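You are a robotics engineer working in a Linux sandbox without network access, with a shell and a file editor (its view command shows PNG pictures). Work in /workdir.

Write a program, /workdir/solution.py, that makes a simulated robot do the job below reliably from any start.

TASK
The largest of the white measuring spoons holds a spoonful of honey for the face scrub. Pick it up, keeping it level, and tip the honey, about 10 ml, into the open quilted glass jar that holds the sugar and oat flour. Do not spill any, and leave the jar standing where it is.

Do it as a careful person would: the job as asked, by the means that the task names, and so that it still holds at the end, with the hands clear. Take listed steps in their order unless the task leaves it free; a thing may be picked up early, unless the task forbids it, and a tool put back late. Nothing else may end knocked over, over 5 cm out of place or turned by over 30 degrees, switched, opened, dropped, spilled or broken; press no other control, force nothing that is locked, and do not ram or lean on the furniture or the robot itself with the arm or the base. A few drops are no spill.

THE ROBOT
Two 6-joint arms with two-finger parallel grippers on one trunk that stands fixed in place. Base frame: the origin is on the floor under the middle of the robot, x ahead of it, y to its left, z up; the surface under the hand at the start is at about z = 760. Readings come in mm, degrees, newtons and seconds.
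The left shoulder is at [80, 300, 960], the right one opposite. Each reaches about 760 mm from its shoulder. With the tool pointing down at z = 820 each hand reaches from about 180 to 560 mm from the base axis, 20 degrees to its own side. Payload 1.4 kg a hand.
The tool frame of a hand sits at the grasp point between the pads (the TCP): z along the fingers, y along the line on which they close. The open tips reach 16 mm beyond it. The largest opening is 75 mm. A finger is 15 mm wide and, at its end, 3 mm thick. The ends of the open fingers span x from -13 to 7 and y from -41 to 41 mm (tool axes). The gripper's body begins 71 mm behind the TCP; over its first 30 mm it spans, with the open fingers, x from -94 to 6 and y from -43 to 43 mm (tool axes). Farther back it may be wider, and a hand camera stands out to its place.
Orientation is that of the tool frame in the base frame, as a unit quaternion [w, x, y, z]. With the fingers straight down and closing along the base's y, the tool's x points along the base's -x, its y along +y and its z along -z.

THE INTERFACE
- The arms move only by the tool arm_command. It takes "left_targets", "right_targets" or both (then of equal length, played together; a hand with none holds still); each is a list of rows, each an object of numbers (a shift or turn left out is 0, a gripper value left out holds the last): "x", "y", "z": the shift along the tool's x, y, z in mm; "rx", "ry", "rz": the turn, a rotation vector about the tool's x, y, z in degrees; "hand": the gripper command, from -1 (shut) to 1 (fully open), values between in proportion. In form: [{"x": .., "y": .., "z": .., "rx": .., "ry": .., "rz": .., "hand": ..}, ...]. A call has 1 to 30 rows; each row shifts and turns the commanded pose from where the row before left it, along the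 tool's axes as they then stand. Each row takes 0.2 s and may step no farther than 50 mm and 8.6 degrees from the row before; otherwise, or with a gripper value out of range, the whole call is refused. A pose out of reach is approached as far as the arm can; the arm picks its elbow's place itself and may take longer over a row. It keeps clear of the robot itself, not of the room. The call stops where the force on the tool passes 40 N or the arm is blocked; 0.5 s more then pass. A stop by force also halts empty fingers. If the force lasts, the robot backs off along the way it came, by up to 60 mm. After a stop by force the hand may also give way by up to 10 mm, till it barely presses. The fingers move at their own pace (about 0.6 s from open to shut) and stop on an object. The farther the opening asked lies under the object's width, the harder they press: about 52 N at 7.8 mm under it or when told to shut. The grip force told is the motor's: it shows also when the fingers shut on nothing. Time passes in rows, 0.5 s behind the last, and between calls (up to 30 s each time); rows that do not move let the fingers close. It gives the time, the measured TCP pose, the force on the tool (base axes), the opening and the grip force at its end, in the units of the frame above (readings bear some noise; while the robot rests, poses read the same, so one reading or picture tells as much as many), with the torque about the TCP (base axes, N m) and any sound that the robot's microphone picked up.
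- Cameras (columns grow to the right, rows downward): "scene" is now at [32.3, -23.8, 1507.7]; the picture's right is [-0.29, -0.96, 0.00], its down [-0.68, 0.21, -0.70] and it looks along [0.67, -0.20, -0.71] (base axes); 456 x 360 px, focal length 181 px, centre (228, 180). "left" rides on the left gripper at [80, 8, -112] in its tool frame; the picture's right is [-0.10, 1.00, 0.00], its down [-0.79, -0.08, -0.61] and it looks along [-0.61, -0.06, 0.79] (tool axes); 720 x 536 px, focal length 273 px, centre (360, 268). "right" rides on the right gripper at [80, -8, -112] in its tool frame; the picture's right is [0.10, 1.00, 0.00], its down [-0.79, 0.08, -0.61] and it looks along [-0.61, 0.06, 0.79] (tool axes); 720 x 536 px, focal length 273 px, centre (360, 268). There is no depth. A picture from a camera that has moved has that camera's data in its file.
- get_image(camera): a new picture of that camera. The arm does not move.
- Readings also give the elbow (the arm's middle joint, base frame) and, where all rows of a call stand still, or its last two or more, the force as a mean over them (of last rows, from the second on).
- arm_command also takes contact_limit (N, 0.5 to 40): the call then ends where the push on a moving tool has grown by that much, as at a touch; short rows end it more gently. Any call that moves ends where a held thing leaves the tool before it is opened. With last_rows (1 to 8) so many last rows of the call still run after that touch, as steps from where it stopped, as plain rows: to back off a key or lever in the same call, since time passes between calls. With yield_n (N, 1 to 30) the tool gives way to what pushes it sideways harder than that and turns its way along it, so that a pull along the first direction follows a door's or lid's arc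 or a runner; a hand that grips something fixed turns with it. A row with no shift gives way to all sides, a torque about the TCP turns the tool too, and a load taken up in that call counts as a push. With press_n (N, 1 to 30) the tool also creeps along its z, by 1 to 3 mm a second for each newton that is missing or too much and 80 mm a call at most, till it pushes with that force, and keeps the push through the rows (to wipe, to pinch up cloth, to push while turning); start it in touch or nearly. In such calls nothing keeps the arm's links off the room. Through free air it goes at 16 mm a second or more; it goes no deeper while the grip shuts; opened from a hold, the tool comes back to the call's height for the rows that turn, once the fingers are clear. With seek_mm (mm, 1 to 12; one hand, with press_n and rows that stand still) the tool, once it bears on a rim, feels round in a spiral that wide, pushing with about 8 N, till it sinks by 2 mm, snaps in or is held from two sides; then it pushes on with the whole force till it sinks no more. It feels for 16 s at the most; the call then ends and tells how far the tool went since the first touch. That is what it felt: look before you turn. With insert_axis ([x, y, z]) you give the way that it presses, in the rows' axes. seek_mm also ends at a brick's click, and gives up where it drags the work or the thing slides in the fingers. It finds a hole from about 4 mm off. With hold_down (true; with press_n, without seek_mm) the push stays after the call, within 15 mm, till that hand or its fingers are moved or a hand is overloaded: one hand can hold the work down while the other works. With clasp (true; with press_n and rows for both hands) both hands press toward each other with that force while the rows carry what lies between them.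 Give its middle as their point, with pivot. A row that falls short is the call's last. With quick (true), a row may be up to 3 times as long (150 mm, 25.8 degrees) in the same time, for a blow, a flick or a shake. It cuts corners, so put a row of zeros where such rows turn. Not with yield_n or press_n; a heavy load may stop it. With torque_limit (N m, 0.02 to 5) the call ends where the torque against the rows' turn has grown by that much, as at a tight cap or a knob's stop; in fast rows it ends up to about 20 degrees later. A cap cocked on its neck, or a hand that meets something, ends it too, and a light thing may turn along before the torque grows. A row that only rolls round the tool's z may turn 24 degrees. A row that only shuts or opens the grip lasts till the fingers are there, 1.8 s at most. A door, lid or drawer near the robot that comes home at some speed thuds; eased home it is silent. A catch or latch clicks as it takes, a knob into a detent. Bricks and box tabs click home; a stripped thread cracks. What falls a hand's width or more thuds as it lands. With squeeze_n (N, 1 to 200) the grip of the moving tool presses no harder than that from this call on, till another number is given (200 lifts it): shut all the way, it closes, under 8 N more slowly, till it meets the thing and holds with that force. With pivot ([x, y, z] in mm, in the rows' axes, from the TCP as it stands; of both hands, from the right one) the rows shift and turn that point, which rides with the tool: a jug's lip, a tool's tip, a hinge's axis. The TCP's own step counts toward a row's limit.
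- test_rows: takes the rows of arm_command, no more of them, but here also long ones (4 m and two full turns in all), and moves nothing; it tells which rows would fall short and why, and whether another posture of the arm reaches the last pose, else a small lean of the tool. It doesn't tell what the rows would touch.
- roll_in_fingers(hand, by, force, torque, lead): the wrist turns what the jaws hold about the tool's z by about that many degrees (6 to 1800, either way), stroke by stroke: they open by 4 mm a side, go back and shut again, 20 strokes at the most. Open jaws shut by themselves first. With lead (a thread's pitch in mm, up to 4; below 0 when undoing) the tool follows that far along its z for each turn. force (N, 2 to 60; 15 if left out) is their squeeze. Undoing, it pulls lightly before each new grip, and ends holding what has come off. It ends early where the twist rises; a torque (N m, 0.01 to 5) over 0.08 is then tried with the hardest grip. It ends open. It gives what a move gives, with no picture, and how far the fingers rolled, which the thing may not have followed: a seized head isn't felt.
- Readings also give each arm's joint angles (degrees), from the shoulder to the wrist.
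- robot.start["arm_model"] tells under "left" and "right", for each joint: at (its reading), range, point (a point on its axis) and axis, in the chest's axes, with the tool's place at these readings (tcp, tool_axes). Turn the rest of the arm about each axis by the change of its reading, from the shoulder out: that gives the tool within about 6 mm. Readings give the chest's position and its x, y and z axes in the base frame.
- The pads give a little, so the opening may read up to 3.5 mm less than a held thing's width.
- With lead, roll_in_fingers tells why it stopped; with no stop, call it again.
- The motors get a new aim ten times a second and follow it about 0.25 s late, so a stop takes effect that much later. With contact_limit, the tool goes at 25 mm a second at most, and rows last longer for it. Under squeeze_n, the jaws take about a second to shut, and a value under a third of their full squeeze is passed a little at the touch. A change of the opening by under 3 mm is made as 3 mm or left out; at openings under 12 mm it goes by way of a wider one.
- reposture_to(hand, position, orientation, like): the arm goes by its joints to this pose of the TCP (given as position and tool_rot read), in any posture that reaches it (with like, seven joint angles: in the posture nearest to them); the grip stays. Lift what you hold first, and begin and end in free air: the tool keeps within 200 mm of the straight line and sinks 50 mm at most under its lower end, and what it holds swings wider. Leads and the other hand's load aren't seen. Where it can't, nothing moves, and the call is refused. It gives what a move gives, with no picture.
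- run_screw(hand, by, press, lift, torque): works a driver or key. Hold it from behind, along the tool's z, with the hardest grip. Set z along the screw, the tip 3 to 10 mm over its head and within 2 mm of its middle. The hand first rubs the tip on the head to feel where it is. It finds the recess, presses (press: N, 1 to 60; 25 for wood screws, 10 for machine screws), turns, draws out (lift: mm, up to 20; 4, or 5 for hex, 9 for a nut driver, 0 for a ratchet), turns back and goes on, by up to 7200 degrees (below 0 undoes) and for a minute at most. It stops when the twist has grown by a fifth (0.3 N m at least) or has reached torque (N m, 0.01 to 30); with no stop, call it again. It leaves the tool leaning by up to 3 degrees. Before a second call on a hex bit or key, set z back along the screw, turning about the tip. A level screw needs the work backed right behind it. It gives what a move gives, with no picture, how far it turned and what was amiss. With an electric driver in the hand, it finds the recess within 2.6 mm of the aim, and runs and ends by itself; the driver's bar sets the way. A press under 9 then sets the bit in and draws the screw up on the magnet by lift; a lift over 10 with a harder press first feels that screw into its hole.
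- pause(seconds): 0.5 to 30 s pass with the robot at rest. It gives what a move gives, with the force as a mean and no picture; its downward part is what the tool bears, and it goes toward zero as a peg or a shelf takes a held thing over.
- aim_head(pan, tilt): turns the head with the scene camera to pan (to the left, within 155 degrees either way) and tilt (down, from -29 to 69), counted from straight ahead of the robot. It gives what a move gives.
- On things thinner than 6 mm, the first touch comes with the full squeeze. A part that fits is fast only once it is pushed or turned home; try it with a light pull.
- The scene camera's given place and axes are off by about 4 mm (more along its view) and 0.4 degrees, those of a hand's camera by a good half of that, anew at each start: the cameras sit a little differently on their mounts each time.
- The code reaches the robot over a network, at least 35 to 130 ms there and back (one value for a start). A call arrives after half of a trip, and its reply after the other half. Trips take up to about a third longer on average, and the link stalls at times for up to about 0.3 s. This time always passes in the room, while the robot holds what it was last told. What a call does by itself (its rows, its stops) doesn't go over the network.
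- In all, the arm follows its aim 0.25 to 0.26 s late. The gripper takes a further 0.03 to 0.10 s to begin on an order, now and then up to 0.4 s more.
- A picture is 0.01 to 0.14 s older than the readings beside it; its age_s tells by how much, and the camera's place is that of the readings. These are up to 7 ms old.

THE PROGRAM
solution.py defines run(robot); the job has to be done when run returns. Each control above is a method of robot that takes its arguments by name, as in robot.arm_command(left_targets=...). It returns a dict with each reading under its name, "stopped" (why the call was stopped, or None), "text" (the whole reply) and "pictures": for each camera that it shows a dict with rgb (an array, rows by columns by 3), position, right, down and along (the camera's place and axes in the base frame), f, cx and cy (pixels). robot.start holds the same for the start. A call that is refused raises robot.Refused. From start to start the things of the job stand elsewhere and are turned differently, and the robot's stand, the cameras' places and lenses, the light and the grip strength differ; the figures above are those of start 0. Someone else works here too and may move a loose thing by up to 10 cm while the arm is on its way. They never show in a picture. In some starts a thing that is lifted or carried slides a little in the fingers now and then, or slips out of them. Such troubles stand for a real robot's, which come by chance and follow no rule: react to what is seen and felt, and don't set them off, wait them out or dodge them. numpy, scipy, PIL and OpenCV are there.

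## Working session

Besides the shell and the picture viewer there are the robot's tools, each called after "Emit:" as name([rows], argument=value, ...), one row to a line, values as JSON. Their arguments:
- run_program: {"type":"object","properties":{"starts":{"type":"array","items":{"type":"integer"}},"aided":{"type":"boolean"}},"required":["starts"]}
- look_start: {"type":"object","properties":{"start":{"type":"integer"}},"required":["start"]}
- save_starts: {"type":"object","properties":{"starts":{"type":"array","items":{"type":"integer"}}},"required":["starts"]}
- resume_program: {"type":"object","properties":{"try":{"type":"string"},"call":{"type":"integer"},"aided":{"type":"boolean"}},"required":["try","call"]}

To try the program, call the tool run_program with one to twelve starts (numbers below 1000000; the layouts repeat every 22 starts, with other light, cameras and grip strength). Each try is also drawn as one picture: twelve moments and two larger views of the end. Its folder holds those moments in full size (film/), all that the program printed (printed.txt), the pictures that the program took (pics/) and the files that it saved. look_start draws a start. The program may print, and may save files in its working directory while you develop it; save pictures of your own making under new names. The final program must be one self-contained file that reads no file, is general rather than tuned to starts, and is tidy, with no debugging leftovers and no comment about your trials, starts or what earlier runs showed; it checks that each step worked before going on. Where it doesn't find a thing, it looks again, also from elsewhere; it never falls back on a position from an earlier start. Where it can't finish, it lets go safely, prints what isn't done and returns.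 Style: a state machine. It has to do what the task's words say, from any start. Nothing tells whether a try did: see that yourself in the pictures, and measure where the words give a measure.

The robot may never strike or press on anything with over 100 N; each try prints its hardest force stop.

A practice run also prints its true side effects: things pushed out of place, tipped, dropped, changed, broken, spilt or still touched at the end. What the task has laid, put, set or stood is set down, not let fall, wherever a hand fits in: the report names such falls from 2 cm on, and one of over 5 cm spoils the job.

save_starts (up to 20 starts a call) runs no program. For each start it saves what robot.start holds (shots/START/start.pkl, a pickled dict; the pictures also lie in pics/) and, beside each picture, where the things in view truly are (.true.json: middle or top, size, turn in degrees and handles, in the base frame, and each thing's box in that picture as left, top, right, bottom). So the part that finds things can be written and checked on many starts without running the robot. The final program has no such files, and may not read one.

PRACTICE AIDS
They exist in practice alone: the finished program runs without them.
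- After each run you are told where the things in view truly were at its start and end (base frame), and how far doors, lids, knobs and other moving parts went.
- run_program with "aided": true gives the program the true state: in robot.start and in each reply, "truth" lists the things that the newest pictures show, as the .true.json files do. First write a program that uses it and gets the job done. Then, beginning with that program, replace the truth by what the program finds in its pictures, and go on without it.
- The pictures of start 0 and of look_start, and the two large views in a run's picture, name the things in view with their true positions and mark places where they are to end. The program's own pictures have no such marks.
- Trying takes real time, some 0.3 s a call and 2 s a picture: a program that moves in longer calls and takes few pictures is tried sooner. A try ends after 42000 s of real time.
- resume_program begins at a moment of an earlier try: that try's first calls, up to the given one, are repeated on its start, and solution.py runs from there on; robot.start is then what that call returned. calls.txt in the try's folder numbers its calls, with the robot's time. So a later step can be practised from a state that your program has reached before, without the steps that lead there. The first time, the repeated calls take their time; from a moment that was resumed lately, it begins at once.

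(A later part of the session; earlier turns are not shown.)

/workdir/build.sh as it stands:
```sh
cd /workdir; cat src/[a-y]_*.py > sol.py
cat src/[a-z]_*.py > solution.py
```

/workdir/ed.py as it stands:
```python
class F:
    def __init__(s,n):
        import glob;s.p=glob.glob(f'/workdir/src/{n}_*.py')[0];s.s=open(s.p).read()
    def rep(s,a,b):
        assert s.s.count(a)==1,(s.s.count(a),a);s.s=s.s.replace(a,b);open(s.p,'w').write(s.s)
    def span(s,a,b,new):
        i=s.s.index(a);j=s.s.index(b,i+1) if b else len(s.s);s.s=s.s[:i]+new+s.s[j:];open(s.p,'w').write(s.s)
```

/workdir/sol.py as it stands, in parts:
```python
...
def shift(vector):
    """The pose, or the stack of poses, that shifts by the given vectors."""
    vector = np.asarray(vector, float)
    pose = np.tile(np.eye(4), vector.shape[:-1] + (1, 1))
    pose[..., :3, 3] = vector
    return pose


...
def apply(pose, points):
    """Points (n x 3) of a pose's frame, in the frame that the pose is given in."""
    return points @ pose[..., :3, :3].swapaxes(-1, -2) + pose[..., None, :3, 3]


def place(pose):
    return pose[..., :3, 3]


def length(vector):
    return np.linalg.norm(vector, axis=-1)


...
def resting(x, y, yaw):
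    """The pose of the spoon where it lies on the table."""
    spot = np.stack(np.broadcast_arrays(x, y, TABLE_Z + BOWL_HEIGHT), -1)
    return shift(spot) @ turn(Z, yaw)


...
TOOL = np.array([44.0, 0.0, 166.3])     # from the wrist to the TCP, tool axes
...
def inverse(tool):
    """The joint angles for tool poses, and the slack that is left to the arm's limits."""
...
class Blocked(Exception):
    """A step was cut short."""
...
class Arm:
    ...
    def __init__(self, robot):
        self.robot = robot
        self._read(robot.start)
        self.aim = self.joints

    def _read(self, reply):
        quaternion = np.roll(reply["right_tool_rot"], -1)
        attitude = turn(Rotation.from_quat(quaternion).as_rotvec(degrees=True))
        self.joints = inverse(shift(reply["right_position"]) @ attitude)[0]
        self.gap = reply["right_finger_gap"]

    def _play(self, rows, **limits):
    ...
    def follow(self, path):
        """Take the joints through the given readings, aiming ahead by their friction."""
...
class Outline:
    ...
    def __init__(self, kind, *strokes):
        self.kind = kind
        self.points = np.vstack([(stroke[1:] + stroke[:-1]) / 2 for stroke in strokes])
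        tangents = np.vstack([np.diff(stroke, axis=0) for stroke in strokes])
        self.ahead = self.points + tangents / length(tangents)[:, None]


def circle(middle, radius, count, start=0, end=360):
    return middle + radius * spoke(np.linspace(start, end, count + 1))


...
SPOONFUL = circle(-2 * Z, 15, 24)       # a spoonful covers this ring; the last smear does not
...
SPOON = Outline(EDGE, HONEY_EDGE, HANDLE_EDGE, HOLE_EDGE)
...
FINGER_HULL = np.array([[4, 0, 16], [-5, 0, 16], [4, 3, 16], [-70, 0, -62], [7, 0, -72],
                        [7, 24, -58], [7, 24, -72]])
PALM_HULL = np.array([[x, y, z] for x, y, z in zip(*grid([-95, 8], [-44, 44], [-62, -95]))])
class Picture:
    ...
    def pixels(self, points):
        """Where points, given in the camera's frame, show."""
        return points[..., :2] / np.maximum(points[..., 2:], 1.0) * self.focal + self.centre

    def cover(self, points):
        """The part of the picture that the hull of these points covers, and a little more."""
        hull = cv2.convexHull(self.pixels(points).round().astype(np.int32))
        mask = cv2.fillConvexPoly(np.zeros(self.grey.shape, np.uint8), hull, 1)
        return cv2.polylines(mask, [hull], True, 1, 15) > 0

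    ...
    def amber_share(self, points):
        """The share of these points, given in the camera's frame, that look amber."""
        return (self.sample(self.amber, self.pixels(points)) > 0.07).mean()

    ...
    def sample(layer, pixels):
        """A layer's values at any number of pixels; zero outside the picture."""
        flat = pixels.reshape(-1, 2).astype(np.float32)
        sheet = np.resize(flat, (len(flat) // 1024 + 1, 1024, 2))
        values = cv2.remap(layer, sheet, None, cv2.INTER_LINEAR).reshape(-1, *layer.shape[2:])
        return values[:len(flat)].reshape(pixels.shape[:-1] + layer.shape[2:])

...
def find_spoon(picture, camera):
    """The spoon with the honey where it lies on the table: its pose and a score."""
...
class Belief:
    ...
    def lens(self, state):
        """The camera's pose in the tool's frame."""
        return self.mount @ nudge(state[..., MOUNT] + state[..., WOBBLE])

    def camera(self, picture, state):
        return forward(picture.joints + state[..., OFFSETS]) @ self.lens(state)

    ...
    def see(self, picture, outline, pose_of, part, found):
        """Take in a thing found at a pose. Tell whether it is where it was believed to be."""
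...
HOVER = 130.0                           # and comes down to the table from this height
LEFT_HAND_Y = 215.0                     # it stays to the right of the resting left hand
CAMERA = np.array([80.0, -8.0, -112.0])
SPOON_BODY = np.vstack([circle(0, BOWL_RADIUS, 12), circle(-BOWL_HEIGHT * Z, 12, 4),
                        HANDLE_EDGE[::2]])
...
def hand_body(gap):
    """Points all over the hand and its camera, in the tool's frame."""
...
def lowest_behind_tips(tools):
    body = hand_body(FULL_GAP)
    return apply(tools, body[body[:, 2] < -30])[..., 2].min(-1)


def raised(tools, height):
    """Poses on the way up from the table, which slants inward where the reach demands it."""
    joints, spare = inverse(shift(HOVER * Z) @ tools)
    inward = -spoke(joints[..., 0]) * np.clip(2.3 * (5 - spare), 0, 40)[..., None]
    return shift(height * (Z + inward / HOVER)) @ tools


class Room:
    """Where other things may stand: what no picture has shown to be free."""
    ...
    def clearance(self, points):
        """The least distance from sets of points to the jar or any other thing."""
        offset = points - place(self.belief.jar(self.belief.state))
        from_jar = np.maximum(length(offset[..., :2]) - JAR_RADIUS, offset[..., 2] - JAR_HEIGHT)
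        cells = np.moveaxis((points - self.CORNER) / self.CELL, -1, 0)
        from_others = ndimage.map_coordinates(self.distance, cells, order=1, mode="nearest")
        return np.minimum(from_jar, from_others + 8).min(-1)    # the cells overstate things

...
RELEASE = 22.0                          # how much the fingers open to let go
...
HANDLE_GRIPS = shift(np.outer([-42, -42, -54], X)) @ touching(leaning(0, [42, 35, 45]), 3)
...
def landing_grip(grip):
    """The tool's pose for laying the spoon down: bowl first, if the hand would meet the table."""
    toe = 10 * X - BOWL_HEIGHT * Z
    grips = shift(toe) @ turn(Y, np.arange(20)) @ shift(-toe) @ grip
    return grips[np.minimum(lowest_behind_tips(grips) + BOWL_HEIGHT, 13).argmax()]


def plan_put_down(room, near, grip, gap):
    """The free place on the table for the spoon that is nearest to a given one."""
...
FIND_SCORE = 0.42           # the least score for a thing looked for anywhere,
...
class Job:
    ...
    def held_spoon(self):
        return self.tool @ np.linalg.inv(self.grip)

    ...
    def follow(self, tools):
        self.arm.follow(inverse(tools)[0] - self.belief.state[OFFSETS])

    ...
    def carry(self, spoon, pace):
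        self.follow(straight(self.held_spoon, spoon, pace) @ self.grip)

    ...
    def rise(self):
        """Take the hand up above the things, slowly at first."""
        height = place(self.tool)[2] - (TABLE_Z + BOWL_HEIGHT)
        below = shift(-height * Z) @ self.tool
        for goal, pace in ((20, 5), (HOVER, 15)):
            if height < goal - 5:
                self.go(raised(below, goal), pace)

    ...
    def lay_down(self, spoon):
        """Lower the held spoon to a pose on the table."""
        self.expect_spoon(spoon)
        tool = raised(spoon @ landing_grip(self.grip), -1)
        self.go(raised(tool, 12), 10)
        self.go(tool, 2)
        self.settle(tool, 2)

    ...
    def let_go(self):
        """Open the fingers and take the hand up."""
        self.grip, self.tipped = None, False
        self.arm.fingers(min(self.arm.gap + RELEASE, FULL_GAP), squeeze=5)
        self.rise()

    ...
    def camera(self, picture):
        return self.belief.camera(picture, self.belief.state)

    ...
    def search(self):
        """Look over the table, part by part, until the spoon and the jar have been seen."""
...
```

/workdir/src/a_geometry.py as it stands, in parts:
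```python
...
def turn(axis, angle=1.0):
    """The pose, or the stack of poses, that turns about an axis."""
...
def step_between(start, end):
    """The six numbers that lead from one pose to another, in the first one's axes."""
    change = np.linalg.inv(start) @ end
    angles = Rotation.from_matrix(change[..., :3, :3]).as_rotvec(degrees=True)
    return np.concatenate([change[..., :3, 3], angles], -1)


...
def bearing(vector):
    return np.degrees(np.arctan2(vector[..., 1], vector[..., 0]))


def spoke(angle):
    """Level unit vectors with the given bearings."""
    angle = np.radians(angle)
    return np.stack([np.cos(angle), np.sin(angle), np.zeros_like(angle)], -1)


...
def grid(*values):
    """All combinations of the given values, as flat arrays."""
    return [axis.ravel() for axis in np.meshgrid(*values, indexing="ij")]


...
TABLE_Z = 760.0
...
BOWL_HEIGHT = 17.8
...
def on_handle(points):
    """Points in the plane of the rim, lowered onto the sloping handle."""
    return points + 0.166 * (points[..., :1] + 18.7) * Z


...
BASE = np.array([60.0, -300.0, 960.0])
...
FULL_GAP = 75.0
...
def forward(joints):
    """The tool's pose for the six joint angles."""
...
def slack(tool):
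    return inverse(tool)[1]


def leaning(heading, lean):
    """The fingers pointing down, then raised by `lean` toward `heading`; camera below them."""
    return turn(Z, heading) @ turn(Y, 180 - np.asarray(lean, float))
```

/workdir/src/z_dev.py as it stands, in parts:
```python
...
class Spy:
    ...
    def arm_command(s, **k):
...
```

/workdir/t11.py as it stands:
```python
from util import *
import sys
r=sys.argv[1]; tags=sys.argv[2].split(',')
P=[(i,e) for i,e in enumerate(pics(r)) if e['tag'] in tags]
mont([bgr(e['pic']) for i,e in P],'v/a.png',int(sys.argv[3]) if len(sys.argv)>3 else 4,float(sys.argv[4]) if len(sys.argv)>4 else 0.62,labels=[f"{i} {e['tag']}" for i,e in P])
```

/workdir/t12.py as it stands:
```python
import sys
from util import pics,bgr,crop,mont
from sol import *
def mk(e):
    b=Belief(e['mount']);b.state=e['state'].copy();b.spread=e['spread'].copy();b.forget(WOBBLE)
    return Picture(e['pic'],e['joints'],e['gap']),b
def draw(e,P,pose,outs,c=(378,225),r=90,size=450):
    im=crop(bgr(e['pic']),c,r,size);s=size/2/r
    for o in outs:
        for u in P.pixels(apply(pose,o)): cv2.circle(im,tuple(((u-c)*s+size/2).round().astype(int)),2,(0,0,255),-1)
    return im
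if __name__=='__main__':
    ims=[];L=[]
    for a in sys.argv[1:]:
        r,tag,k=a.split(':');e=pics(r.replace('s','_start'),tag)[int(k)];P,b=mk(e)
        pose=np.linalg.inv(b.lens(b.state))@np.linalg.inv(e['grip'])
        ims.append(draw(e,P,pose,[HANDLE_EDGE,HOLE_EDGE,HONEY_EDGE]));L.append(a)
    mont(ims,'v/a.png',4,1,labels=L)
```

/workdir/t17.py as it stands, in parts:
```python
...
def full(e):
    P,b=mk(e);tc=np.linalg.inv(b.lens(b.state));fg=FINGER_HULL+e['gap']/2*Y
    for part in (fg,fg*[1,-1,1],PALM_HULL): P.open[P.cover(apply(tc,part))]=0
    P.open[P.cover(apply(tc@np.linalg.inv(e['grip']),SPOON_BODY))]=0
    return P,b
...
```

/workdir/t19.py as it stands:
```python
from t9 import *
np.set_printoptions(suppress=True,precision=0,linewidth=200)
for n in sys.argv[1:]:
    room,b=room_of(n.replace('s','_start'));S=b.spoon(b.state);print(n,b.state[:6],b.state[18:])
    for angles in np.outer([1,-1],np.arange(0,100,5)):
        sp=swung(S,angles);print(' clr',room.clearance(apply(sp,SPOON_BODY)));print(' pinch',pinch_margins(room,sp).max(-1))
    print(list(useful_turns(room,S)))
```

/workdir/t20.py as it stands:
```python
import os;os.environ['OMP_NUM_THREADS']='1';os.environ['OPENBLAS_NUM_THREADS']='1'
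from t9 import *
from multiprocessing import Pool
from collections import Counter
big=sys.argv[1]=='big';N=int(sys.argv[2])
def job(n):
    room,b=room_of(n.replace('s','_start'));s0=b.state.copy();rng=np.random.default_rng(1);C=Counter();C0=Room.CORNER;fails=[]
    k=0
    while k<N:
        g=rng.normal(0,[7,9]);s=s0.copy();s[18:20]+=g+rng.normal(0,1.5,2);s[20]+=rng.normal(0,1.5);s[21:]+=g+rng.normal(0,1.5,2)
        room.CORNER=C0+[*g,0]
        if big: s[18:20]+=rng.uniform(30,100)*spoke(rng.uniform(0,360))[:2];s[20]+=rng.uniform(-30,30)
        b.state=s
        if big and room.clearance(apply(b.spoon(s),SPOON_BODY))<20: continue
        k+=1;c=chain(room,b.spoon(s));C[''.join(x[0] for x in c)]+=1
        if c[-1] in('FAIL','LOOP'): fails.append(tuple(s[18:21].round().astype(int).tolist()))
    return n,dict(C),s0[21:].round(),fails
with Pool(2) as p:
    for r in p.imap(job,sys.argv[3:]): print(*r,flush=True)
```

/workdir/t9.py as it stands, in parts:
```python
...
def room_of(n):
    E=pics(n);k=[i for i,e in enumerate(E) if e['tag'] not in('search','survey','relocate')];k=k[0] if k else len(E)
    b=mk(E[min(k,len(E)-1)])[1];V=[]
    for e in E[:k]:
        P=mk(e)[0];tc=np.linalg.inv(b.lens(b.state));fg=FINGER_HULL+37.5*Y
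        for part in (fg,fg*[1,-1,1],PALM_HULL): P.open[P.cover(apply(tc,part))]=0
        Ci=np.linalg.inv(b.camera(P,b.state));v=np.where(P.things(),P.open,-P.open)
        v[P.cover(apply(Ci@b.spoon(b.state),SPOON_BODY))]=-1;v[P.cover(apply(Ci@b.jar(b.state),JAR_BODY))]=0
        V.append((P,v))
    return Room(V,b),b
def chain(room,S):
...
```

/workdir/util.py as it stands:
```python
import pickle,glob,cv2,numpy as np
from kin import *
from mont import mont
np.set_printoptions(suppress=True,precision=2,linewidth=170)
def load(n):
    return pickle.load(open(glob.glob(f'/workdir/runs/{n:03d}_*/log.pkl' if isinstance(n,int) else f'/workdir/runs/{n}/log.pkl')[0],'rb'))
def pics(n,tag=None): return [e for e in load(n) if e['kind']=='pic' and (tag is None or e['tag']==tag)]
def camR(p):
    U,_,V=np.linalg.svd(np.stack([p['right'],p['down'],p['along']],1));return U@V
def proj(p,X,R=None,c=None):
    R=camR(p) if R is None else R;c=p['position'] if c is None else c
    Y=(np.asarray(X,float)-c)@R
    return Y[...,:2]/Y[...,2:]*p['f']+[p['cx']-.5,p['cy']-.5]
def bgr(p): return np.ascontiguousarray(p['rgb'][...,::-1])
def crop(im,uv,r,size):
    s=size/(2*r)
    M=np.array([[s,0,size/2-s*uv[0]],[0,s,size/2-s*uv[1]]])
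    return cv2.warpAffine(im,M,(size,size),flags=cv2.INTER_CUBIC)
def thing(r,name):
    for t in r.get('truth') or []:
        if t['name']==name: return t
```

View /workdir/v/a.png

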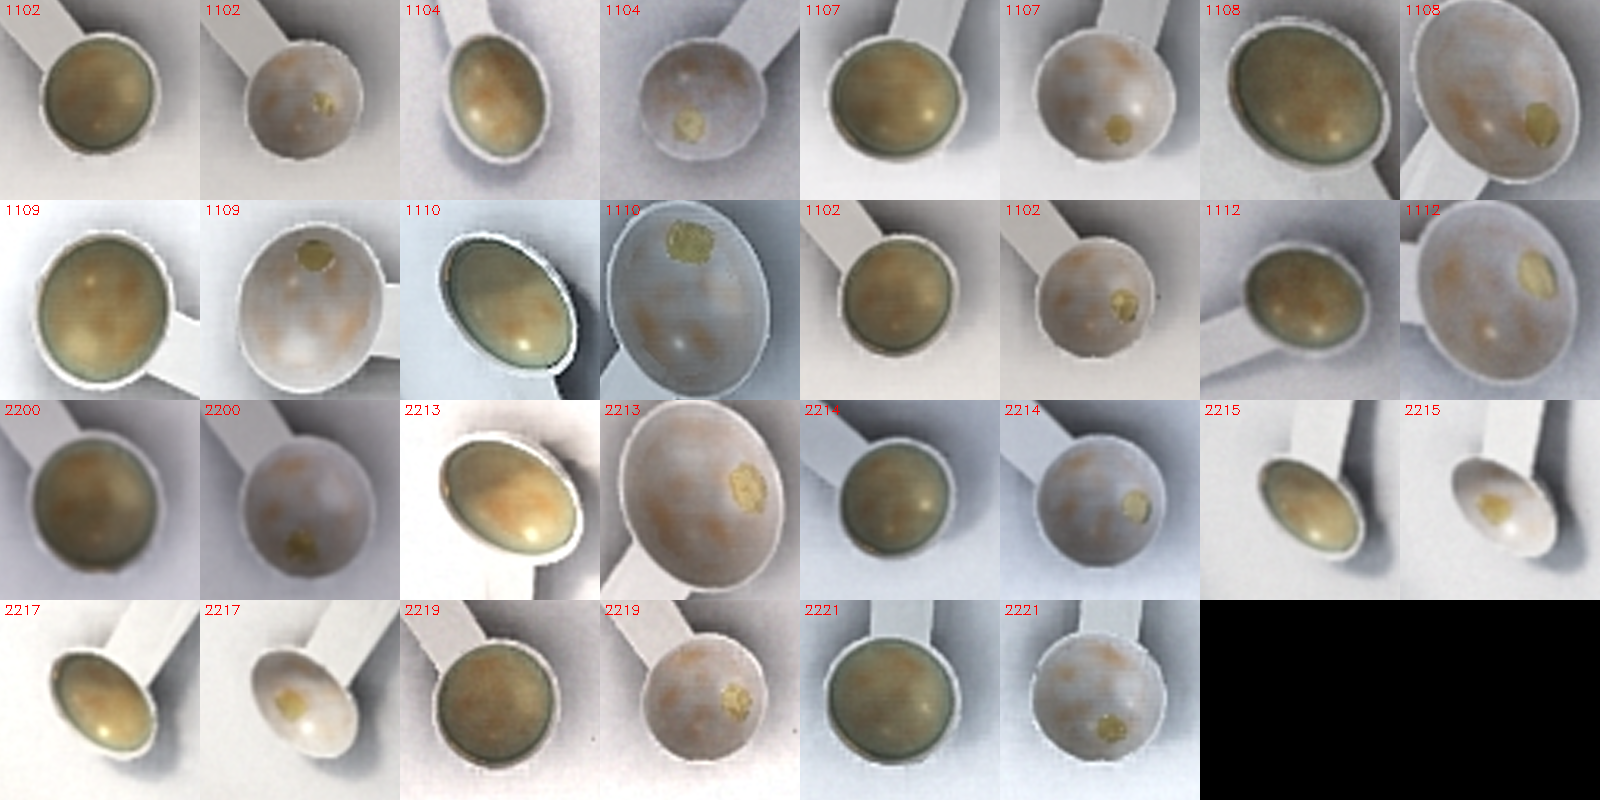

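```bash
cd /workdir && grep -m3 -B3 'TEXT' runs/015_start2203/trace.txt | cut -c1-260; grep -m2 -B4 'TEXT.*body' runs/015_start2218/trace.txt | cut -c1-260 | head -8; grep '== choose' runs/015_start2218/trace.txt | head -3; grep -A3 -m1 '== recover' runs/015_start2218/trace.txt | cut -c1-200; grep '== choose' runs/015_start2203/trace.txt; head -c 1500 reach.py; python - <<'EOF'
from sol import *
np.set_printoptions(suppress=True,precision=0)
T=resting(311,-258,-51)@HANDLE_GRIPS[0]
for h in (130,70,30,0): t=raised(T,h);print(h,inverse(t),place(t@shift(-TOOL)))
EOF
```

```text
pic 5 44.3 tcp [589.  -88.5 851.5] gap 66.0 bel [633.9 -65.8 768.9] -155 0 true ([635.0, -71.0, 769.0], -155.0, 0) T0.69 (2.2) J0.34
pic 6 47.2 tcp [591.1 -91.9 809.9] gap 66.0 bel [633.9 -66.6 768.9] -155 0 true ([635.0, -71.0, 769.0], -155.0, 0) T0.78 (2.2) J0.19
pic 7 55.2 tcp [590.3 -90.5 780.3] gap 66.0 bel [633.7 -66.3 768.9] -155 0 true ([635.0, -71.0, 769.0], -155.0, 0) T0.54 (1.6) J0.00
TEXT ["right hand out of reach, approached as far as the arm can: row 4 (row 4: the arm would meet the robot's body; short by 5.0 mm and 1.0 degrees)"]
== recover 69.5
== put_down 69.5
TEXT ["right hand out of reach, approached as far as the arm can: row 1 (row 1: the arm would meet the robot's body; short by 5.0 mm and 1.0 degrees)"]
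== recover 70.2
== put_down 70.2
TEXT ["right hand out of reach, approached as far as the arm can: row 1 (row 1: the arm would meet the robot's body; short by 6.0 mm and 1.0 degrees)"]
== choose 138.4
== pick 138.4
pic 17 144.2 tcp [ 275.2 -218.   907.7] gap 46.1 bel [ 278.4 -221.   768.9] -51 0 true ([283.0, -224.0, 769.0], -51.0, 0) T0.74 (0.7) J0.23
pic 18 146.9 tcp [ 274.5 -217.   848.6] gap 46.1 bel [ 278.2 -220.6  768.9] -51 0 true ([283.0, -224.0, 769.0], -51.0, 0) T0.95 (1.5) J0.20
TEXT ["right hand out of reach, approached as far as the arm can: row 4 (row 4: the arm would meet the robot's body; short by 6.0 mm and 0.0 degrees)"]
--
== choose 176.7
== pick 176.7
== choose 26.7
== choose 68.4 (array([ 305. , -255. ,  777.8]), -55, 25, 'grip', -15)
== choose 138.4
== recover 56.4
== relocate 58.8
pic 9 65.6 tcp [ 488.4 -109.   990.2] gap 74.7 bel [ 632.7 -132.1  768.9] 11 0 true ([599.0, -171.0, 769.0], 50.0, 0) (0.4) S0.54 (0.2) J0.70 (0.9)
pic 10 68.4 tcp [454.  -73.7 989.7] gap 74.7 bel [ 594.1 -165.9  768.9] 50 0 true ([599.0, -171.0, 769.0], 50.0, 0) (0.3) S0.87 (1.0) J0.69 (0.6)
== choose 34.7 (array([ 280. , -155. ,  777.8]), 101, 25, 'grip', -150)
from kin import *
import json,pickle
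d=pickle.load(open('shots/3/start.pkl','rb'))
for h in SIDE:
    print(joints(h,d),ik(h,np.array(d[h+'_position']),quatR(d[h+'_tool_rot']))[0].round(1),fk(h,joints(h,d))[0],d[h+'_position'])
def truth(s):
    T={}
    for c in ('scene','left','right'):
        for t in json.load(open(f'shots/{s}/pics/000_{c}.true.json'))['things']: T[t['name']]=t
    return T
for s in range(22):
    T=truth(s);sp=T['large measuring spoon'];c=np.array(sp['centre']);u=Rz(sp['yaw'])[:,0]
    res=[]
    for roll in (0,10,20,30):
      best=None
      for h in SIDE:
        for sg in ((1,) if roll==0 else (1,-1)):
         for flip in (0,180):
          for off in (5,-20,-45):
            for th in range(-70,71,5):
                R=turn(u,sg*roll)@Rz(sp['yaw']+flip)@Ry(-th)@DOWN
                p=c+u*off+[0,0,9]
                q,D=ik(h,p,R)
                cam=p+R@[80,0,-112]
                if abs(q[3])>86 or abs(q[5])>116 or abs(q[4]-90)>86 or cam[2]<795: continue
                if best is None or D<best[0]: best=(round(float(D)),h[0],flip,off,th,round(float(q[5])))
      res.append(best)
    print(s,sp['yaw'],res)
130 (array([ 40.,  -8., 131.,  57., 132.,  91.]), np.float64(25.269724821102315)) [ 231. -159. 1061.]
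70 (array([ 40.,  -0., 140.,  41., 132.,  91.]), np.float64(24.762217869721525)) [ 231. -159. 1001.]
30 (array([ 40.,   7., 144.,  29., 132.,  91.]), np.float64(20.567756753749904)) [ 231. -159.  961.]
0 (array([ 40.,  14., 147.,  20., 132.,  91.]), np.float64(18.483941123026995)) [ 231. -159.  931.]
```

```bash
cd /workdir && (cat src/a_geometry.py; cat <<'EOF'
import pickle
def run(robot):
    r=robot.start;T0=shift(r["right_position"])@turn(Rotation.from_quat(np.roll(r["right_tool_rot"],-1)).as_rotvec(degrees=True));q0=inverse(T0)[0]
    rng=np.random.default_rng(0);out=[]
    while len(out)<260:
        A=leaning(rng.uniform(-70,135),rng.uniform(0,50))@turn(X,rng.choice([0,0,1])*rng.uniform(-40,40))
        p=np.array([rng.uniform(400,480),rng.uniform(-480,120),rng.choice([780,780,810,850,910,980])])
        line=shift(p+np.outer(np.arange(24)*12,spoke(180+rng.uniform(-25,25))))@A
        q,s=inverse(line)
        n=np.logical_and.accumulate(s>1).sum()
        if n<6: continue
        path=np.concatenate([forward(np.linspace(q0,q[0],6))[:-1],line[:n]])
        rows=[dict(zip(("x","y","z","rx","ry","rz"),st.tolist())) for st in step_between(path[:-1],path[1:])]
        try: t=robot.test_rows(right_targets=rows)['text']
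        except robot.Refused as e: t='REF '+str(e)
        out.append((path[1:],t))
    pickle.dump(out,open('probe.pkl','wb'))
    for o in out[:2]: print(o[1][:300])
EOF
) > solution.py
```

```text
(no output)
```

Emit:
run_program(starts=[0], aided=true)

```text
start 0: the program ran to its end; ended at 13 s after 260 calls; force stops 0; side effects: none; picture: runs/016_start0/film.png
truly, at the start (base frame, mm): large measuring spoon middle [451.0, -85.0, 769.0], turned -10.0 degrees; quilted glass jar middle [561.0, 1.0, 811.0], turned -90.0 degrees; vanilla cap middle [510.0, 295.0, 858.0], turned -78.0 degrees; vanilla extract bottle middle [510.0, 295.0, 811.0], turned -78.0 degrees; mixing spatula middle [520.0, -225.0, 762.0], turned -12.0 degrees; small measuring spoon middle [541.0, -349.0, 765.0], turned -2.0 degrees; medium measuring spoon middle [559.0, -300.0, 766.0], turned 7.0 degrees; metal screw band middle [535.0, 199.0, 768.0], turned -60.0 degrees; flat metal lid middle [535.0, 198.0, 761.0], turned -76.0 degrees; lavender oil bottle middle [585.0, 365.0, 800.0], turned -80.0 degrees; honey bottle middle [566.0, 91.0, 788.0], turned -66.0 degrees; gift jar lid middle [505.0, 550.0, 811.0], turned -90.0 degrees; kitchen scale middle [525.0, -525.0, 769.0], turned -90.0 degrees; small gift jar middle [505.0, 550.0, 788.0], turned -90.0 degrees; kitchen scale tare button middle [439.0, -580.0, 779.0], slid to -0.0 (shut 0.0, open 2.0); brown sugar tub lid middle [735.0, 385.0, 832.0], turned -76.0 degrees
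truly, at the end (base frame, mm): large measuring spoon middle [451.0, -85.0, 769.0], turned -10.0 degrees; quilted glass jar middle [561.0, 1.0, 811.0], turned -90.0 degrees; vanilla cap middle [510.0, 295.0, 858.0], turned -78.0 degrees; vanilla extract bottle middle [510.0, 295.0, 811.0], turned -78.0 degrees; mixing spatula middle [520.0, -225.0, 762.0], turned -12.0 degrees; small measuring spoon middle [541.0, -349.0, 765.0], turned -2.0 degrees; medium measuring spoon middle [559.0, -300.0, 766.0], turned 7.0 degrees; metal screw band middle [535.0, 199.0, 768.0], turned -60.0 degrees; flat metal lid middle [535.0, 198.0, 761.0], turned -76.0 degrees; lavender oil bottle middle [585.0, 365.0, 800.0], turned -80.0 degrees; honey bottle middle [566.0, 91.0, 788.0], turned -66.0 degrees; gift jar lid middle [505.0, 550.0, 811.0], turned -90.0 degrees; kitchen scale middle [525.0, -525.0, 769.0], turned -90.0 degrees; small gift jar middle [505.0, 550.0, 788.0], turned -90.0 degrees; kitchen scale tare button middle [439.0, -580.0, 779.0], slid to -0.0 (shut 0.0, open 2.0); brown sugar tub lid middle [735.0, 385.0, 832.0], turned -76.0 degrees
truly, parts that move: kitchen scale tare button slides from 0 (shut) to 2 (open) mm: -0 at the start, -0 to -0 on the way, -0 at the end
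every row is in reach
every row is in reach
```

```bash
cd /workdir && sh build.sh && python - <<'EOF'
import pickle,re
from collections import Counter
D=pickle.load(open('runs/016_start0/probe.pkl','rb'))
print(Counter(re.sub(r'[\d.]+','N',t)[:110] for _,t in D).most_common(6))
print([t for _,t in D if 'body' in t][0][:700])
EOF
```

```text
[('every row is in reach', 109), ("right hand would fall short: row N, N, N, N, N (row N: the arm would meet the robot's body; short by N mm and ", 22), ("right hand would fall short: row N, N, N (row N: the arm would meet the robot's body; short by N mm and N degr", 20), ("right hand would fall short: row N, N, N, N (row N: the arm would meet the robot's body; short by N mm and N d", 19), ("right hand would fall short: row N, N (row N: the arm would meet the robot's body; short by N mm and N degrees", 18), ("right hand would fall short: row N (row N: the arm would meet the robot's body; short by N mm and N degrees; n", 15)]
right hand would fall short: row 22, 23, 24, 25, 26, 27, 28 (row 22: the arm would meet the robot's body; short by 11.0 mm and 0.0 degrees; no clear posture reaches the last pose from here)
```

```bash
cd /workdir && cat > t26.py <<'EOF'
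import pickle,re
from sol import *
from scipy.optimize import least_squares
np.set_printoptions(suppress=True,precision=0,linewidth=170)
D=pickle.load(open('runs/016_start0/probe.pkl','rb'))
B=[];OK=[];oth=Counter()
for P,t in D:
    m=re.search(r"\(row (\d+): ([^;]*); short by ([\d.]+) mm and ([\d.]+)",t)
    if not m: OK+=list(P);continue
    k=int(m[1])-1;OK+=list(P[:max(k-1,0)])
    if 'body' in m[2] and k>4:
        d=place(P[k-1])-place(P[k]);B.append(shift(d/length(d)*min(float(m[3]),16))@P[k])
    else: oth[m[2]]+=1;print(m[2],k,inverse(P[k]))
B=np.array(B);OK=np.array(OK);print(len(B),len(OK),oth)
im=np.full((700,1400,3),255,np.uint8)
for j,pt in enumerate((-TOOL,CAMERA,[-44,0,-80.])):
    for S,c in((OK,(200,200,200)),(B,(0,0,255))):
        for p in place(S@shift(pt)): cv2.circle(im,(int(j*460+p[0]),int(150-p[1])),2,c,-1)
cv2.imwrite('v/a.png',im)
pickle.dump((B,OK),open('v/body.pkl','wb'))
EOF
python t26.py
```

```text
151 5775 Counter()
```

View /workdir/v/a.png

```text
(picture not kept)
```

```bash
cd /workdir && cat > t27.py <<'EOF'
import pickle
from sol import *
np.set_printoptions(suppress=True,precision=0,linewidth=170)
B,OK=pickle.load(open('v/body.pkl','rb'))
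body=hand_body(75)
def m(T,x0,z0):
    p=apply(T,body);dx,dz=p[...,0]-x0,p[...,2]-z0
    return np.where((dx>0)&(dz>0),np.hypot(dx,dz),np.maximum(dx,dz)).min(-1)
R=[]
for x0 in range(100,200,10):
    for z0 in range(760,960,10):
        v=m(B,x0,z0);R.append((np.percentile(v,95)-np.percentile(v,5),x0,z0))
for r in sorted(R)[:4]:
    v=m(B,*r[1:]);print(r,np.percentile(v,[0,5,25,50,75,95]),np.sort(v)[-8:],'ok min',np.sort(m(OK,*r[1:]))[:3])
_,x0,z0=sorted(R)[0];v=m(B,x0,z0)
for i in np.argsort(-v)[:10]: print('%.0f'%v[i],place(B[i]),inverse(B[i])[0])
EOF
python t27.py
```

```text
(np.float64(54.27223512039731), 190, 910) [-69. -51. -35. -31. -23.   4.] [ 5.  7. 13. 15. 31. 46. 56. 59.] ok min [-102. -102. -102.]
(np.float64(55.0956682360329), 180, 900) [-59. -41. -25. -21. -13.  14.] [15. 17. 23. 25. 44. 56. 67. 69.] ok min [-92. -92. -92.]
(np.float64(56.07533534423834), 170, 890) [-49. -31. -15. -11.  -3.  25.] [27. 27. 33. 35. 57. 66. 79. 79.] ok min [-82. -82. -82.]
(np.float64(56.760956256179355), 190, 900) [-59. -45. -33. -29. -22.  12.] [12. 17. 23. 25. 35. 56. 66. 69.] ok min [-92. -92. -92.]
59 [ 179. -208.  980.] [ 11. -59. 142.  61.  57. -37.]
56 [ 186. -311.  980.] [ -8. -51. 135.  68.  86.  -8.]
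46 [ 274. -319.  910.] [ -5. -29. 144.  37.  91.   2.]
31 [ 253. -410.  910.] [-30. -30. 146.  33.  90.  -0.]
15 [ 252. -262.  850.] [ 11. -14. 147.  32.  93.  11.]
13 [ 267. -354.  910.] [ -4. -40. 153.  30. 109.  24.]
7 [ 259. -271.  850.] [  8. -17. 149.  29.  89.  -3.]
5 [ 223. -361.  910.] [ -0. -49. 155.  43. 121.  40.]
3 [ 242. -210.  850.] [ 27. -18. 150.  27.  92.   6.]
2 [ 256. -302.  910.] [ 16. -48. 156.  34. 118.  31.]
```

```bash
cd /workdir && cat >> t27.py <<'EOF'
print()
def rad(T): return length((apply(T,body)-BASE)[...,:2]).min(-1)
for x0,z0 in ((180,900),(185,910),(190,910),(190,930),(180,930),(175,940)):
  for R_ in (90,110,130):
    v=np.minimum(m(B,x0,z0),rad(B)-R_);o=np.minimum(m(OK,x0,z0),rad(OK)-R_)
    print(x0,z0,R_,np.sort(v)[-5:],'med %.0f'%np.median(v),'lost',(o<0).sum())
EOF
python t27.py | sed -n '/^$/,$p'
```

```text
180 900 90 [-6. -2. -2. -1. -1.] med -22 lost 643
180 900 110 [-6. -2. -2. -1. -1.] med -22 lost 758
180 900 130 [-6. -2. -2. -1. -1.] med -24 lost 933
185 910 90 [-11.  -7.  -7.  -6.  -6.] med -27 lost 805
185 910 110 [-11.  -7.  -7.  -6.  -6.] med -28 lost 902
185 910 130 [-11.  -7.  -7.  -6.  -6.] med -28 lost 1048
190 910 90 [-16. -12. -12. -11. -11.] med -31 lost 891
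190 910 110 [-16. -12. -12. -11. -11.] med -32 lost 984
190 910 130 [-16. -12. -12. -11. -11.] med -33 lost 1118
190 930 90 [-16. -12. -12. -11. -11.] med -32 lost 1011
190 930 110 [-16. -12. -12. -11. -11.] med -34 lost 1084
190 930 130 [-16. -12. -12. -11. -11.] med -34 lost 1198
180 930 90 [-6. -2. -2. -1. -1.] med -23 lost 841
180 930 110 [-6. -2. -2. -1. -1.] med -25 lost 923
180 930 130 [-6. -2. -2. -1. -1.] med -26 lost 1062
175 940 90 [-1.  3.  3.  4.  4.] med -21 lost 802
175 940 110 [-1.  3.  3.  4.  4.] med -21 lost 880
175 940 130 [-1.  3.  3.  4.  4.] med -25 lost 1034
```

```bash
cd /workdir && python - <<'EOF'
from ed import F
f=F('a')
f.rep('''def slack(tool):
    return inverse(tool)[1]


''','')
f=F('e')
f.rep('''def lowest(tools):''','''def slack(tools):
    """Above zero where the arm reaches these poses and keeps the hand off the robot itself."""
    points = apply(tools, hand_body(FULL_GAP))
    from_trunk = np.maximum(points[..., 0] - TRUNK_X, points[..., 2] - TRUNK_Z)
    from_shoulder = length(points[..., :2] - BASE[:2]) - SHOULDER_RADIUS
    return np.minimum(inverse(tools)[1], np.minimum(from_trunk, from_shoulder).min(-1))


def lowest(tools):''')
f.rep('CAMERA = np','''TRUNK_X, TRUNK_Z = 185.0, 910.0         # ahead of the trunk or above it
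SHOULDER_RADIUS = 95.0                  # and away from its own shoulder
CAMERA = np''')
f.span('        body = hand_body(gap)\n        points','    def landing_margin','''        points = apply(tools, hand_body(gap))
        return np.minimum.reduce([slack(tools) - 2, self.clearance(points) - 11,
                                  lowest_behind_tips(tools) - TABLE_Z - 11,
                                  LEFT_HAND_Y - points[..., 1].max(-1)])

''')
f=F('b')
f.span('    def _play(self, rows','    def follow(','''    def _play(self, rows, aim, **limits):
        try:
            reply = self.robot.arm_command(right_targets=rows, **limits)
        except self.robot.Refused as refusal:
            raise Blocked(refusal) from refusal
        self._read(reply)
        fell_short = "out of reach" in reply["text"] and abs(self.joints - aim).max() > 2.5
        if reply["stopped"] or fell_short:
            self.aim = self.joints
            raise Blocked(reply["stopped"] or "out of reach")
        self.aim = aim

''')
f.rep('''            self._play(rows)
            self.aim = aim
''','''            self._play(rows, aim)
''')
f.rep('round(5 * seconds))','round(5 * seconds), self.aim)')
f.rep('* 2, squeeze_n=squeeze)','* 2, self.aim, squeeze_n=squeeze)')
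f=F('f')
f.span('        x, y, z = place(self.held_spoon)','    def let_go(','''        x, y, z = place(self.held_spoon)
        near, height = resting(x, y, bearing(self.held_spoon[:3, 0])), z - TABLE_Z - BOWL_HEIGHT
        if height > 35:
            self.rise()
            near, height = self.spoon, HOVER
        grip = landing_grip(self.grip)
        goal = plan_put_down(self.room, near, grip, self.arm.gap + RELEASE)
        self.carry(raised(goal @ grip, height) @ np.linalg.inv(self.grip), 15)
        self.lay_down(goal)

''')
EOF
sh build.sh
cat > t28.py <<'EOF'
import os;os.environ['OMP_NUM_THREADS']='1';os.environ['OPENBLAS_NUM_THREADS']='1'
from t12 import *
import glob,pickle
from multiprocessing import Pool
cv2.setNumThreads(1)
np.set_printoptions(suppress=True,precision=2,linewidth=170)
HP=on_handle(np.transpose(grid(np.arange(-88,-30,5.),[-6.,0,6],[0.])))
def feats(P,C,pose,s):
    S=np.linalg.inv(C)@pose;u=P.pixels(apply(S,HP));o=P.sample(P.open,u)>.9
    if not o.any(): o[:]=True
    return [s,P.amber_share(apply(S,SPOONFUL)),abs(P.sample(P.amber,u))[o].mean(),P.sample(P.grey,u)[o].mean(),P.sample(P.grey,u)[o].std()]
def job(d):
    T=[];Fa=[];Em=[]
    try: E=pics(d[5:])
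    except Exception: return T,Fa,Em
    for e in [e for e in E if e['tag'] in('search','survey','relocate')][:7]+[e for e in E if e['tag']=='inspect']:
        P,b=mk(e);tc=np.linalg.inv(b.lens(b.state));fg=FINGER_HULL+37.5*Y
        for part in (fg,fg*[1,-1,1],PALM_HULL): P.open[P.cover(apply(tc,part))]=0
        C=b.camera(P,b.state);t=[t for t in e['truth'] if t['name']=='large measuring spoon'][0];tb=t['centre']+44.3*spoke(t['yaw'])
        for k in range(2):
            pose,s=find_spoon(P,C)
            if pose is None:
                if k==0 and e['tag']!='inspect': print('none',d,e['tag'])
                break
            if k==0 and length((place(pose)-tb)[:2])<45:
                (Em if e['tag']=='inspect' else T).append(feats(P,C,pose,s));P.open[P.cover(apply(np.linalg.inv(C)@pose,SPOON_BODY))]=0
            else:
                if k==0 and e['tag']!='inspect': print('missed',d,e['tag'],'%.2f'%s)
                Fa.append(feats(P,C,pose,s));break
    return T,Fa,Em
with Pool(2) as p: R=p.map(job,sorted(glob.glob('runs/01[0-5]*')))
T,Fa,Em=[np.array(sum([r[i] for r in R],[])) for i in range(3)]
print(len(T),len(Fa),Em);print(np.percentile(T,[0,1,5,50,95,99,100],axis=0));print(Fa[np.argsort(-Fa[:,0])[:10]])
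EOF
time python t28.py
```

```text
missed runs/013_start1116 search 0.31
missed runs/015_start2200 relocate 0.42
missed runs/015_start2200 relocate 0.47
missed runs/015_start2200 relocate 0.44
none runs/015_start2215 search
missed runs/010_start16 search 0.38
233 140 []
[[0.34 0.76 0.   0.82 0.  ]
 [0.44 0.85 0.   0.85 0.  ]
 [0.56 1.   0.   0.9  0.01]
 [0.88 1.   0.01 1.06 0.04]
 [0.97 1.   0.02 1.19 0.08]
 [0.98 1.   0.03 1.27 0.11]
 [0.98 1.   0.04 1.31 0.13]]
[[0.47 0.92 0.03 0.85 0.21]
 [0.47 1.   0.01 0.85 0.09]
 [0.47 1.   0.04 0.72 0.13]
 [0.47 1.   0.02 0.79 0.08]
 [0.47 1.   0.01 0.82 0.07]
 [0.46 1.   0.05 0.62 0.16]
 [0.46 1.   0.03 0.82 0.12]
 [0.45 0.92 0.01 0.92 0.06]
 [0.45 0.92 0.01 0.83 0.07]
 [0.45 0.68 0.04 0.68 0.1 ]]
real	0m34.123s
user	0m57.875s
sys	0m1.348s
```

```bash
cd /workdir && cat >> t28.py <<'EOF'
print('----')
for d,r in zip(sorted(glob.glob('runs/01[0-5]*')),R):
    s=np.array([t[0] for t in r[0]])
    if len(s) and s.min()<.55: print(d,s)
EOF
python t28.py | sed -n '/----/,$p'; grep -h -o ' J0.[0-9]* *(\?' runs/01[345]*/trace.txt | sort | awk '{print substr($1,2,3)}' | uniq -c
```

```text
----
runs/010_start13 [0.34 0.72 0.62 0.83 0.67 0.97 0.97]
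runs/010_start20 [0.44 0.65 0.71 0.59 0.87 0.73 0.81]
runs/011_start20 [0.44 0.65 0.63 0.55 0.89 0.7  0.78]
runs/013_start1101 [0.55 0.61 0.81 0.59 0.96 0.97]
runs/013_start1111 [0.45 0.94 0.91 0.73 0.97 0.98]
runs/013_start1120 [0.49 0.7  0.64 0.59 0.96 0.97]
runs/014_start1108 [0.52 0.73 0.61 0.92 0.68 0.95 0.95]
runs/015_start2213 [0.36 0.78 0.65 0.82 0.6  0.98 0.98]
runs/015_start2218 [0.85 0.67 0.96 0.89 0.54 0.87 0.93]
     90 0.0
     52 0.1
     52 0.2
     18 0.3
     17 0.4
     55 0.5
    111 0.6
     64 0.7
```

```bash
cd /workdir && python - <<'EOF'
from ed import F
f=F('f')
f.span('FIND_SCORE = 0.42','class Failure','''SPOON_SCORE = 0.51          # the least score for the spoon when it is looked for anywhere,
FOLLOW_SCORE = 0.3          # for the spoon where it is known to lie,
HELD_SCORE = 0.2            # for the spoon in the hand,
JAR_SCORE = 0.42            # for the jar's mouth
FOOT_SCORE = 0.72           # and for its foot


''')
f.rep('''self.camera(picture))
        if score > FIND_SCORE:
            stayed = self.belief.see(picture, SPOON''','''self.camera(picture))
        if score > SPOON_SCORE:
            stayed = self.belief.see(picture, SPOON''')
f.s=f.s.replace('FIND_SCORE','JAR_SCORE');f.rep('MOST_STEPS = 70','MOST_STEPS = 70')
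EOF
sh build.sh; timeout 570 python t20.py small 6 014s1112 014s1104 011s4 013s1101 013s1105 013s1106 013s1111 013s1116 013s1120 014s1108 014s1110 010s13 010s15 015s2203
```

```text
014s1112 {'tfp': 6} [524.   6.] []
014s1104 {'F': 2, 'tfp': 3, 'tp': 1} [506. -82.] [(661, -26, 127), (663, -28, 126)]
011s4 {'F': 4, 'tfp': 2} [508. -81.] [(665, -25, 127), (667, -27, 126), (667, -30, 125), (664, -35, 125)]
013s1101 {'fp': 6} [567. -56.] []
013s1105 {'fp': 6} [ 444. -130.] []
013s1106 {'tfp': 2, 'tp': 4} [516.  52.] []
013s1111 {'tfp': 2, 'fp': 2, 'tp': 2} [550. -46.] []
013s1116 {'fp': 6} [558. -35.] []
013s1120 {'fp': 6} [443. -19.] []
014s1108 {'fp': 6} [606.  61.] []
014s1110 {'fp': 6} [501. -50.] []
010s13 {'fp': 6} [555.  10.] []
010s15 {'p': 6} [496. -36.] []
015s2203 {'fp': 6} [510.  10.] []
```

```bash
cd /workdir && python - <<'EOF'
from ed import F
f=F('e')
f.rep('''def lowest_behind_tips(tools):
    body = hand_body(FULL_GAP)''','''def lowest_behind_tips(tools, gap):
    body = hand_body(gap)''')
f.rep('lowest_behind_tips(tools) - TABLE_Z','lowest_behind_tips(tools, gap) - TABLE_Z')
f.rep('lowest_behind_tips(grips) +','lowest_behind_tips(grips, FULL_GAP) +')
EOF
sh build.sh; timeout 570 python t20.py small 10 014s1104 011s4; python t19.py 011s4; python t11.py 014_start1104 survey 3 0.8
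```

```text
014s1104 {'tfp': 10} [506. -82.] []
011s4 {'tfp': 10} [508. -81.] []
011s4 [ 0.  0. -0.  1.  0. -1.] [662. -30. 125. 508. -81.]
 clr [ 55.  54.  57.  60.  66.  74.  84.  94. 106. 104. 101.  98.  95.  93.  91.  88.  85.  81.  71.  60.]
 pinch [ -4.  -3.  -7.  -4.  -8. -11.  -8.  -5. -12. -11.  -7.  -3.  -3.  -5.  -4.  -6.  -9.  -8.  -5.  -7.]
 clr [ 55.  57.  60.  67.  74.  80.  69.  60.  53.  49.  45.  46.  48.  37.  27.  16.   5.  -5. -12. -15.]
 pinch [-4. -3. -7. -3.  3.  4.  4.  6.  4.  4.  3.  4.  2.  2. -2.  1. -4. -1. -2. -3.]
[(np.int64(-50), np.float64(29.092951418466214)), (np.int64(-45), np.float64(21.592951418466214)), (np.int64(-30), np.float64(14.092951418466214))]
```

View /workdir/v/a.png

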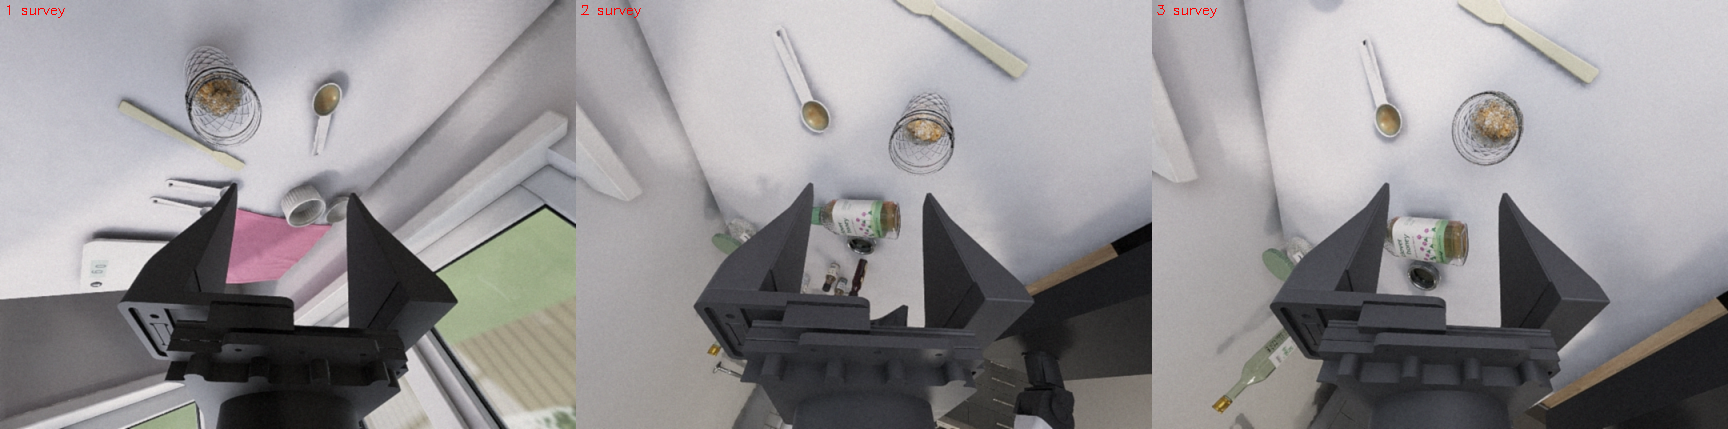

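```bash
cd /workdir && python - <<'EOF'
from ed import F
f=F('e')
f.rep('    def __init__(self, views, belief):\n        cells','    def __init__(self, views, belief, berth):\n        cells')
f.rep('''        self.belief = belief
''','''        self.belief = belief
        self.berth = berth          # how far the hand keeps from things
''')
f.rep('self.clearance(points) - 11,','self.clearance(points) - self.berth,')
f.rep('- TABLE_Z - 11,','- TABLE_Z - self.berth,')
f=F('f')
f.rep('Room(self.views, self.belief)','Room(self.views, self.belief, berth=8.5 if self.dead_end else 11)')
EOF
sed -i 's/return Room(V,b),b/return Room(V,b,11),b/' t9.py; sh build.sh; python -c "import solution"; awk 'length>100' sol.py
```

```text
(no output)
```

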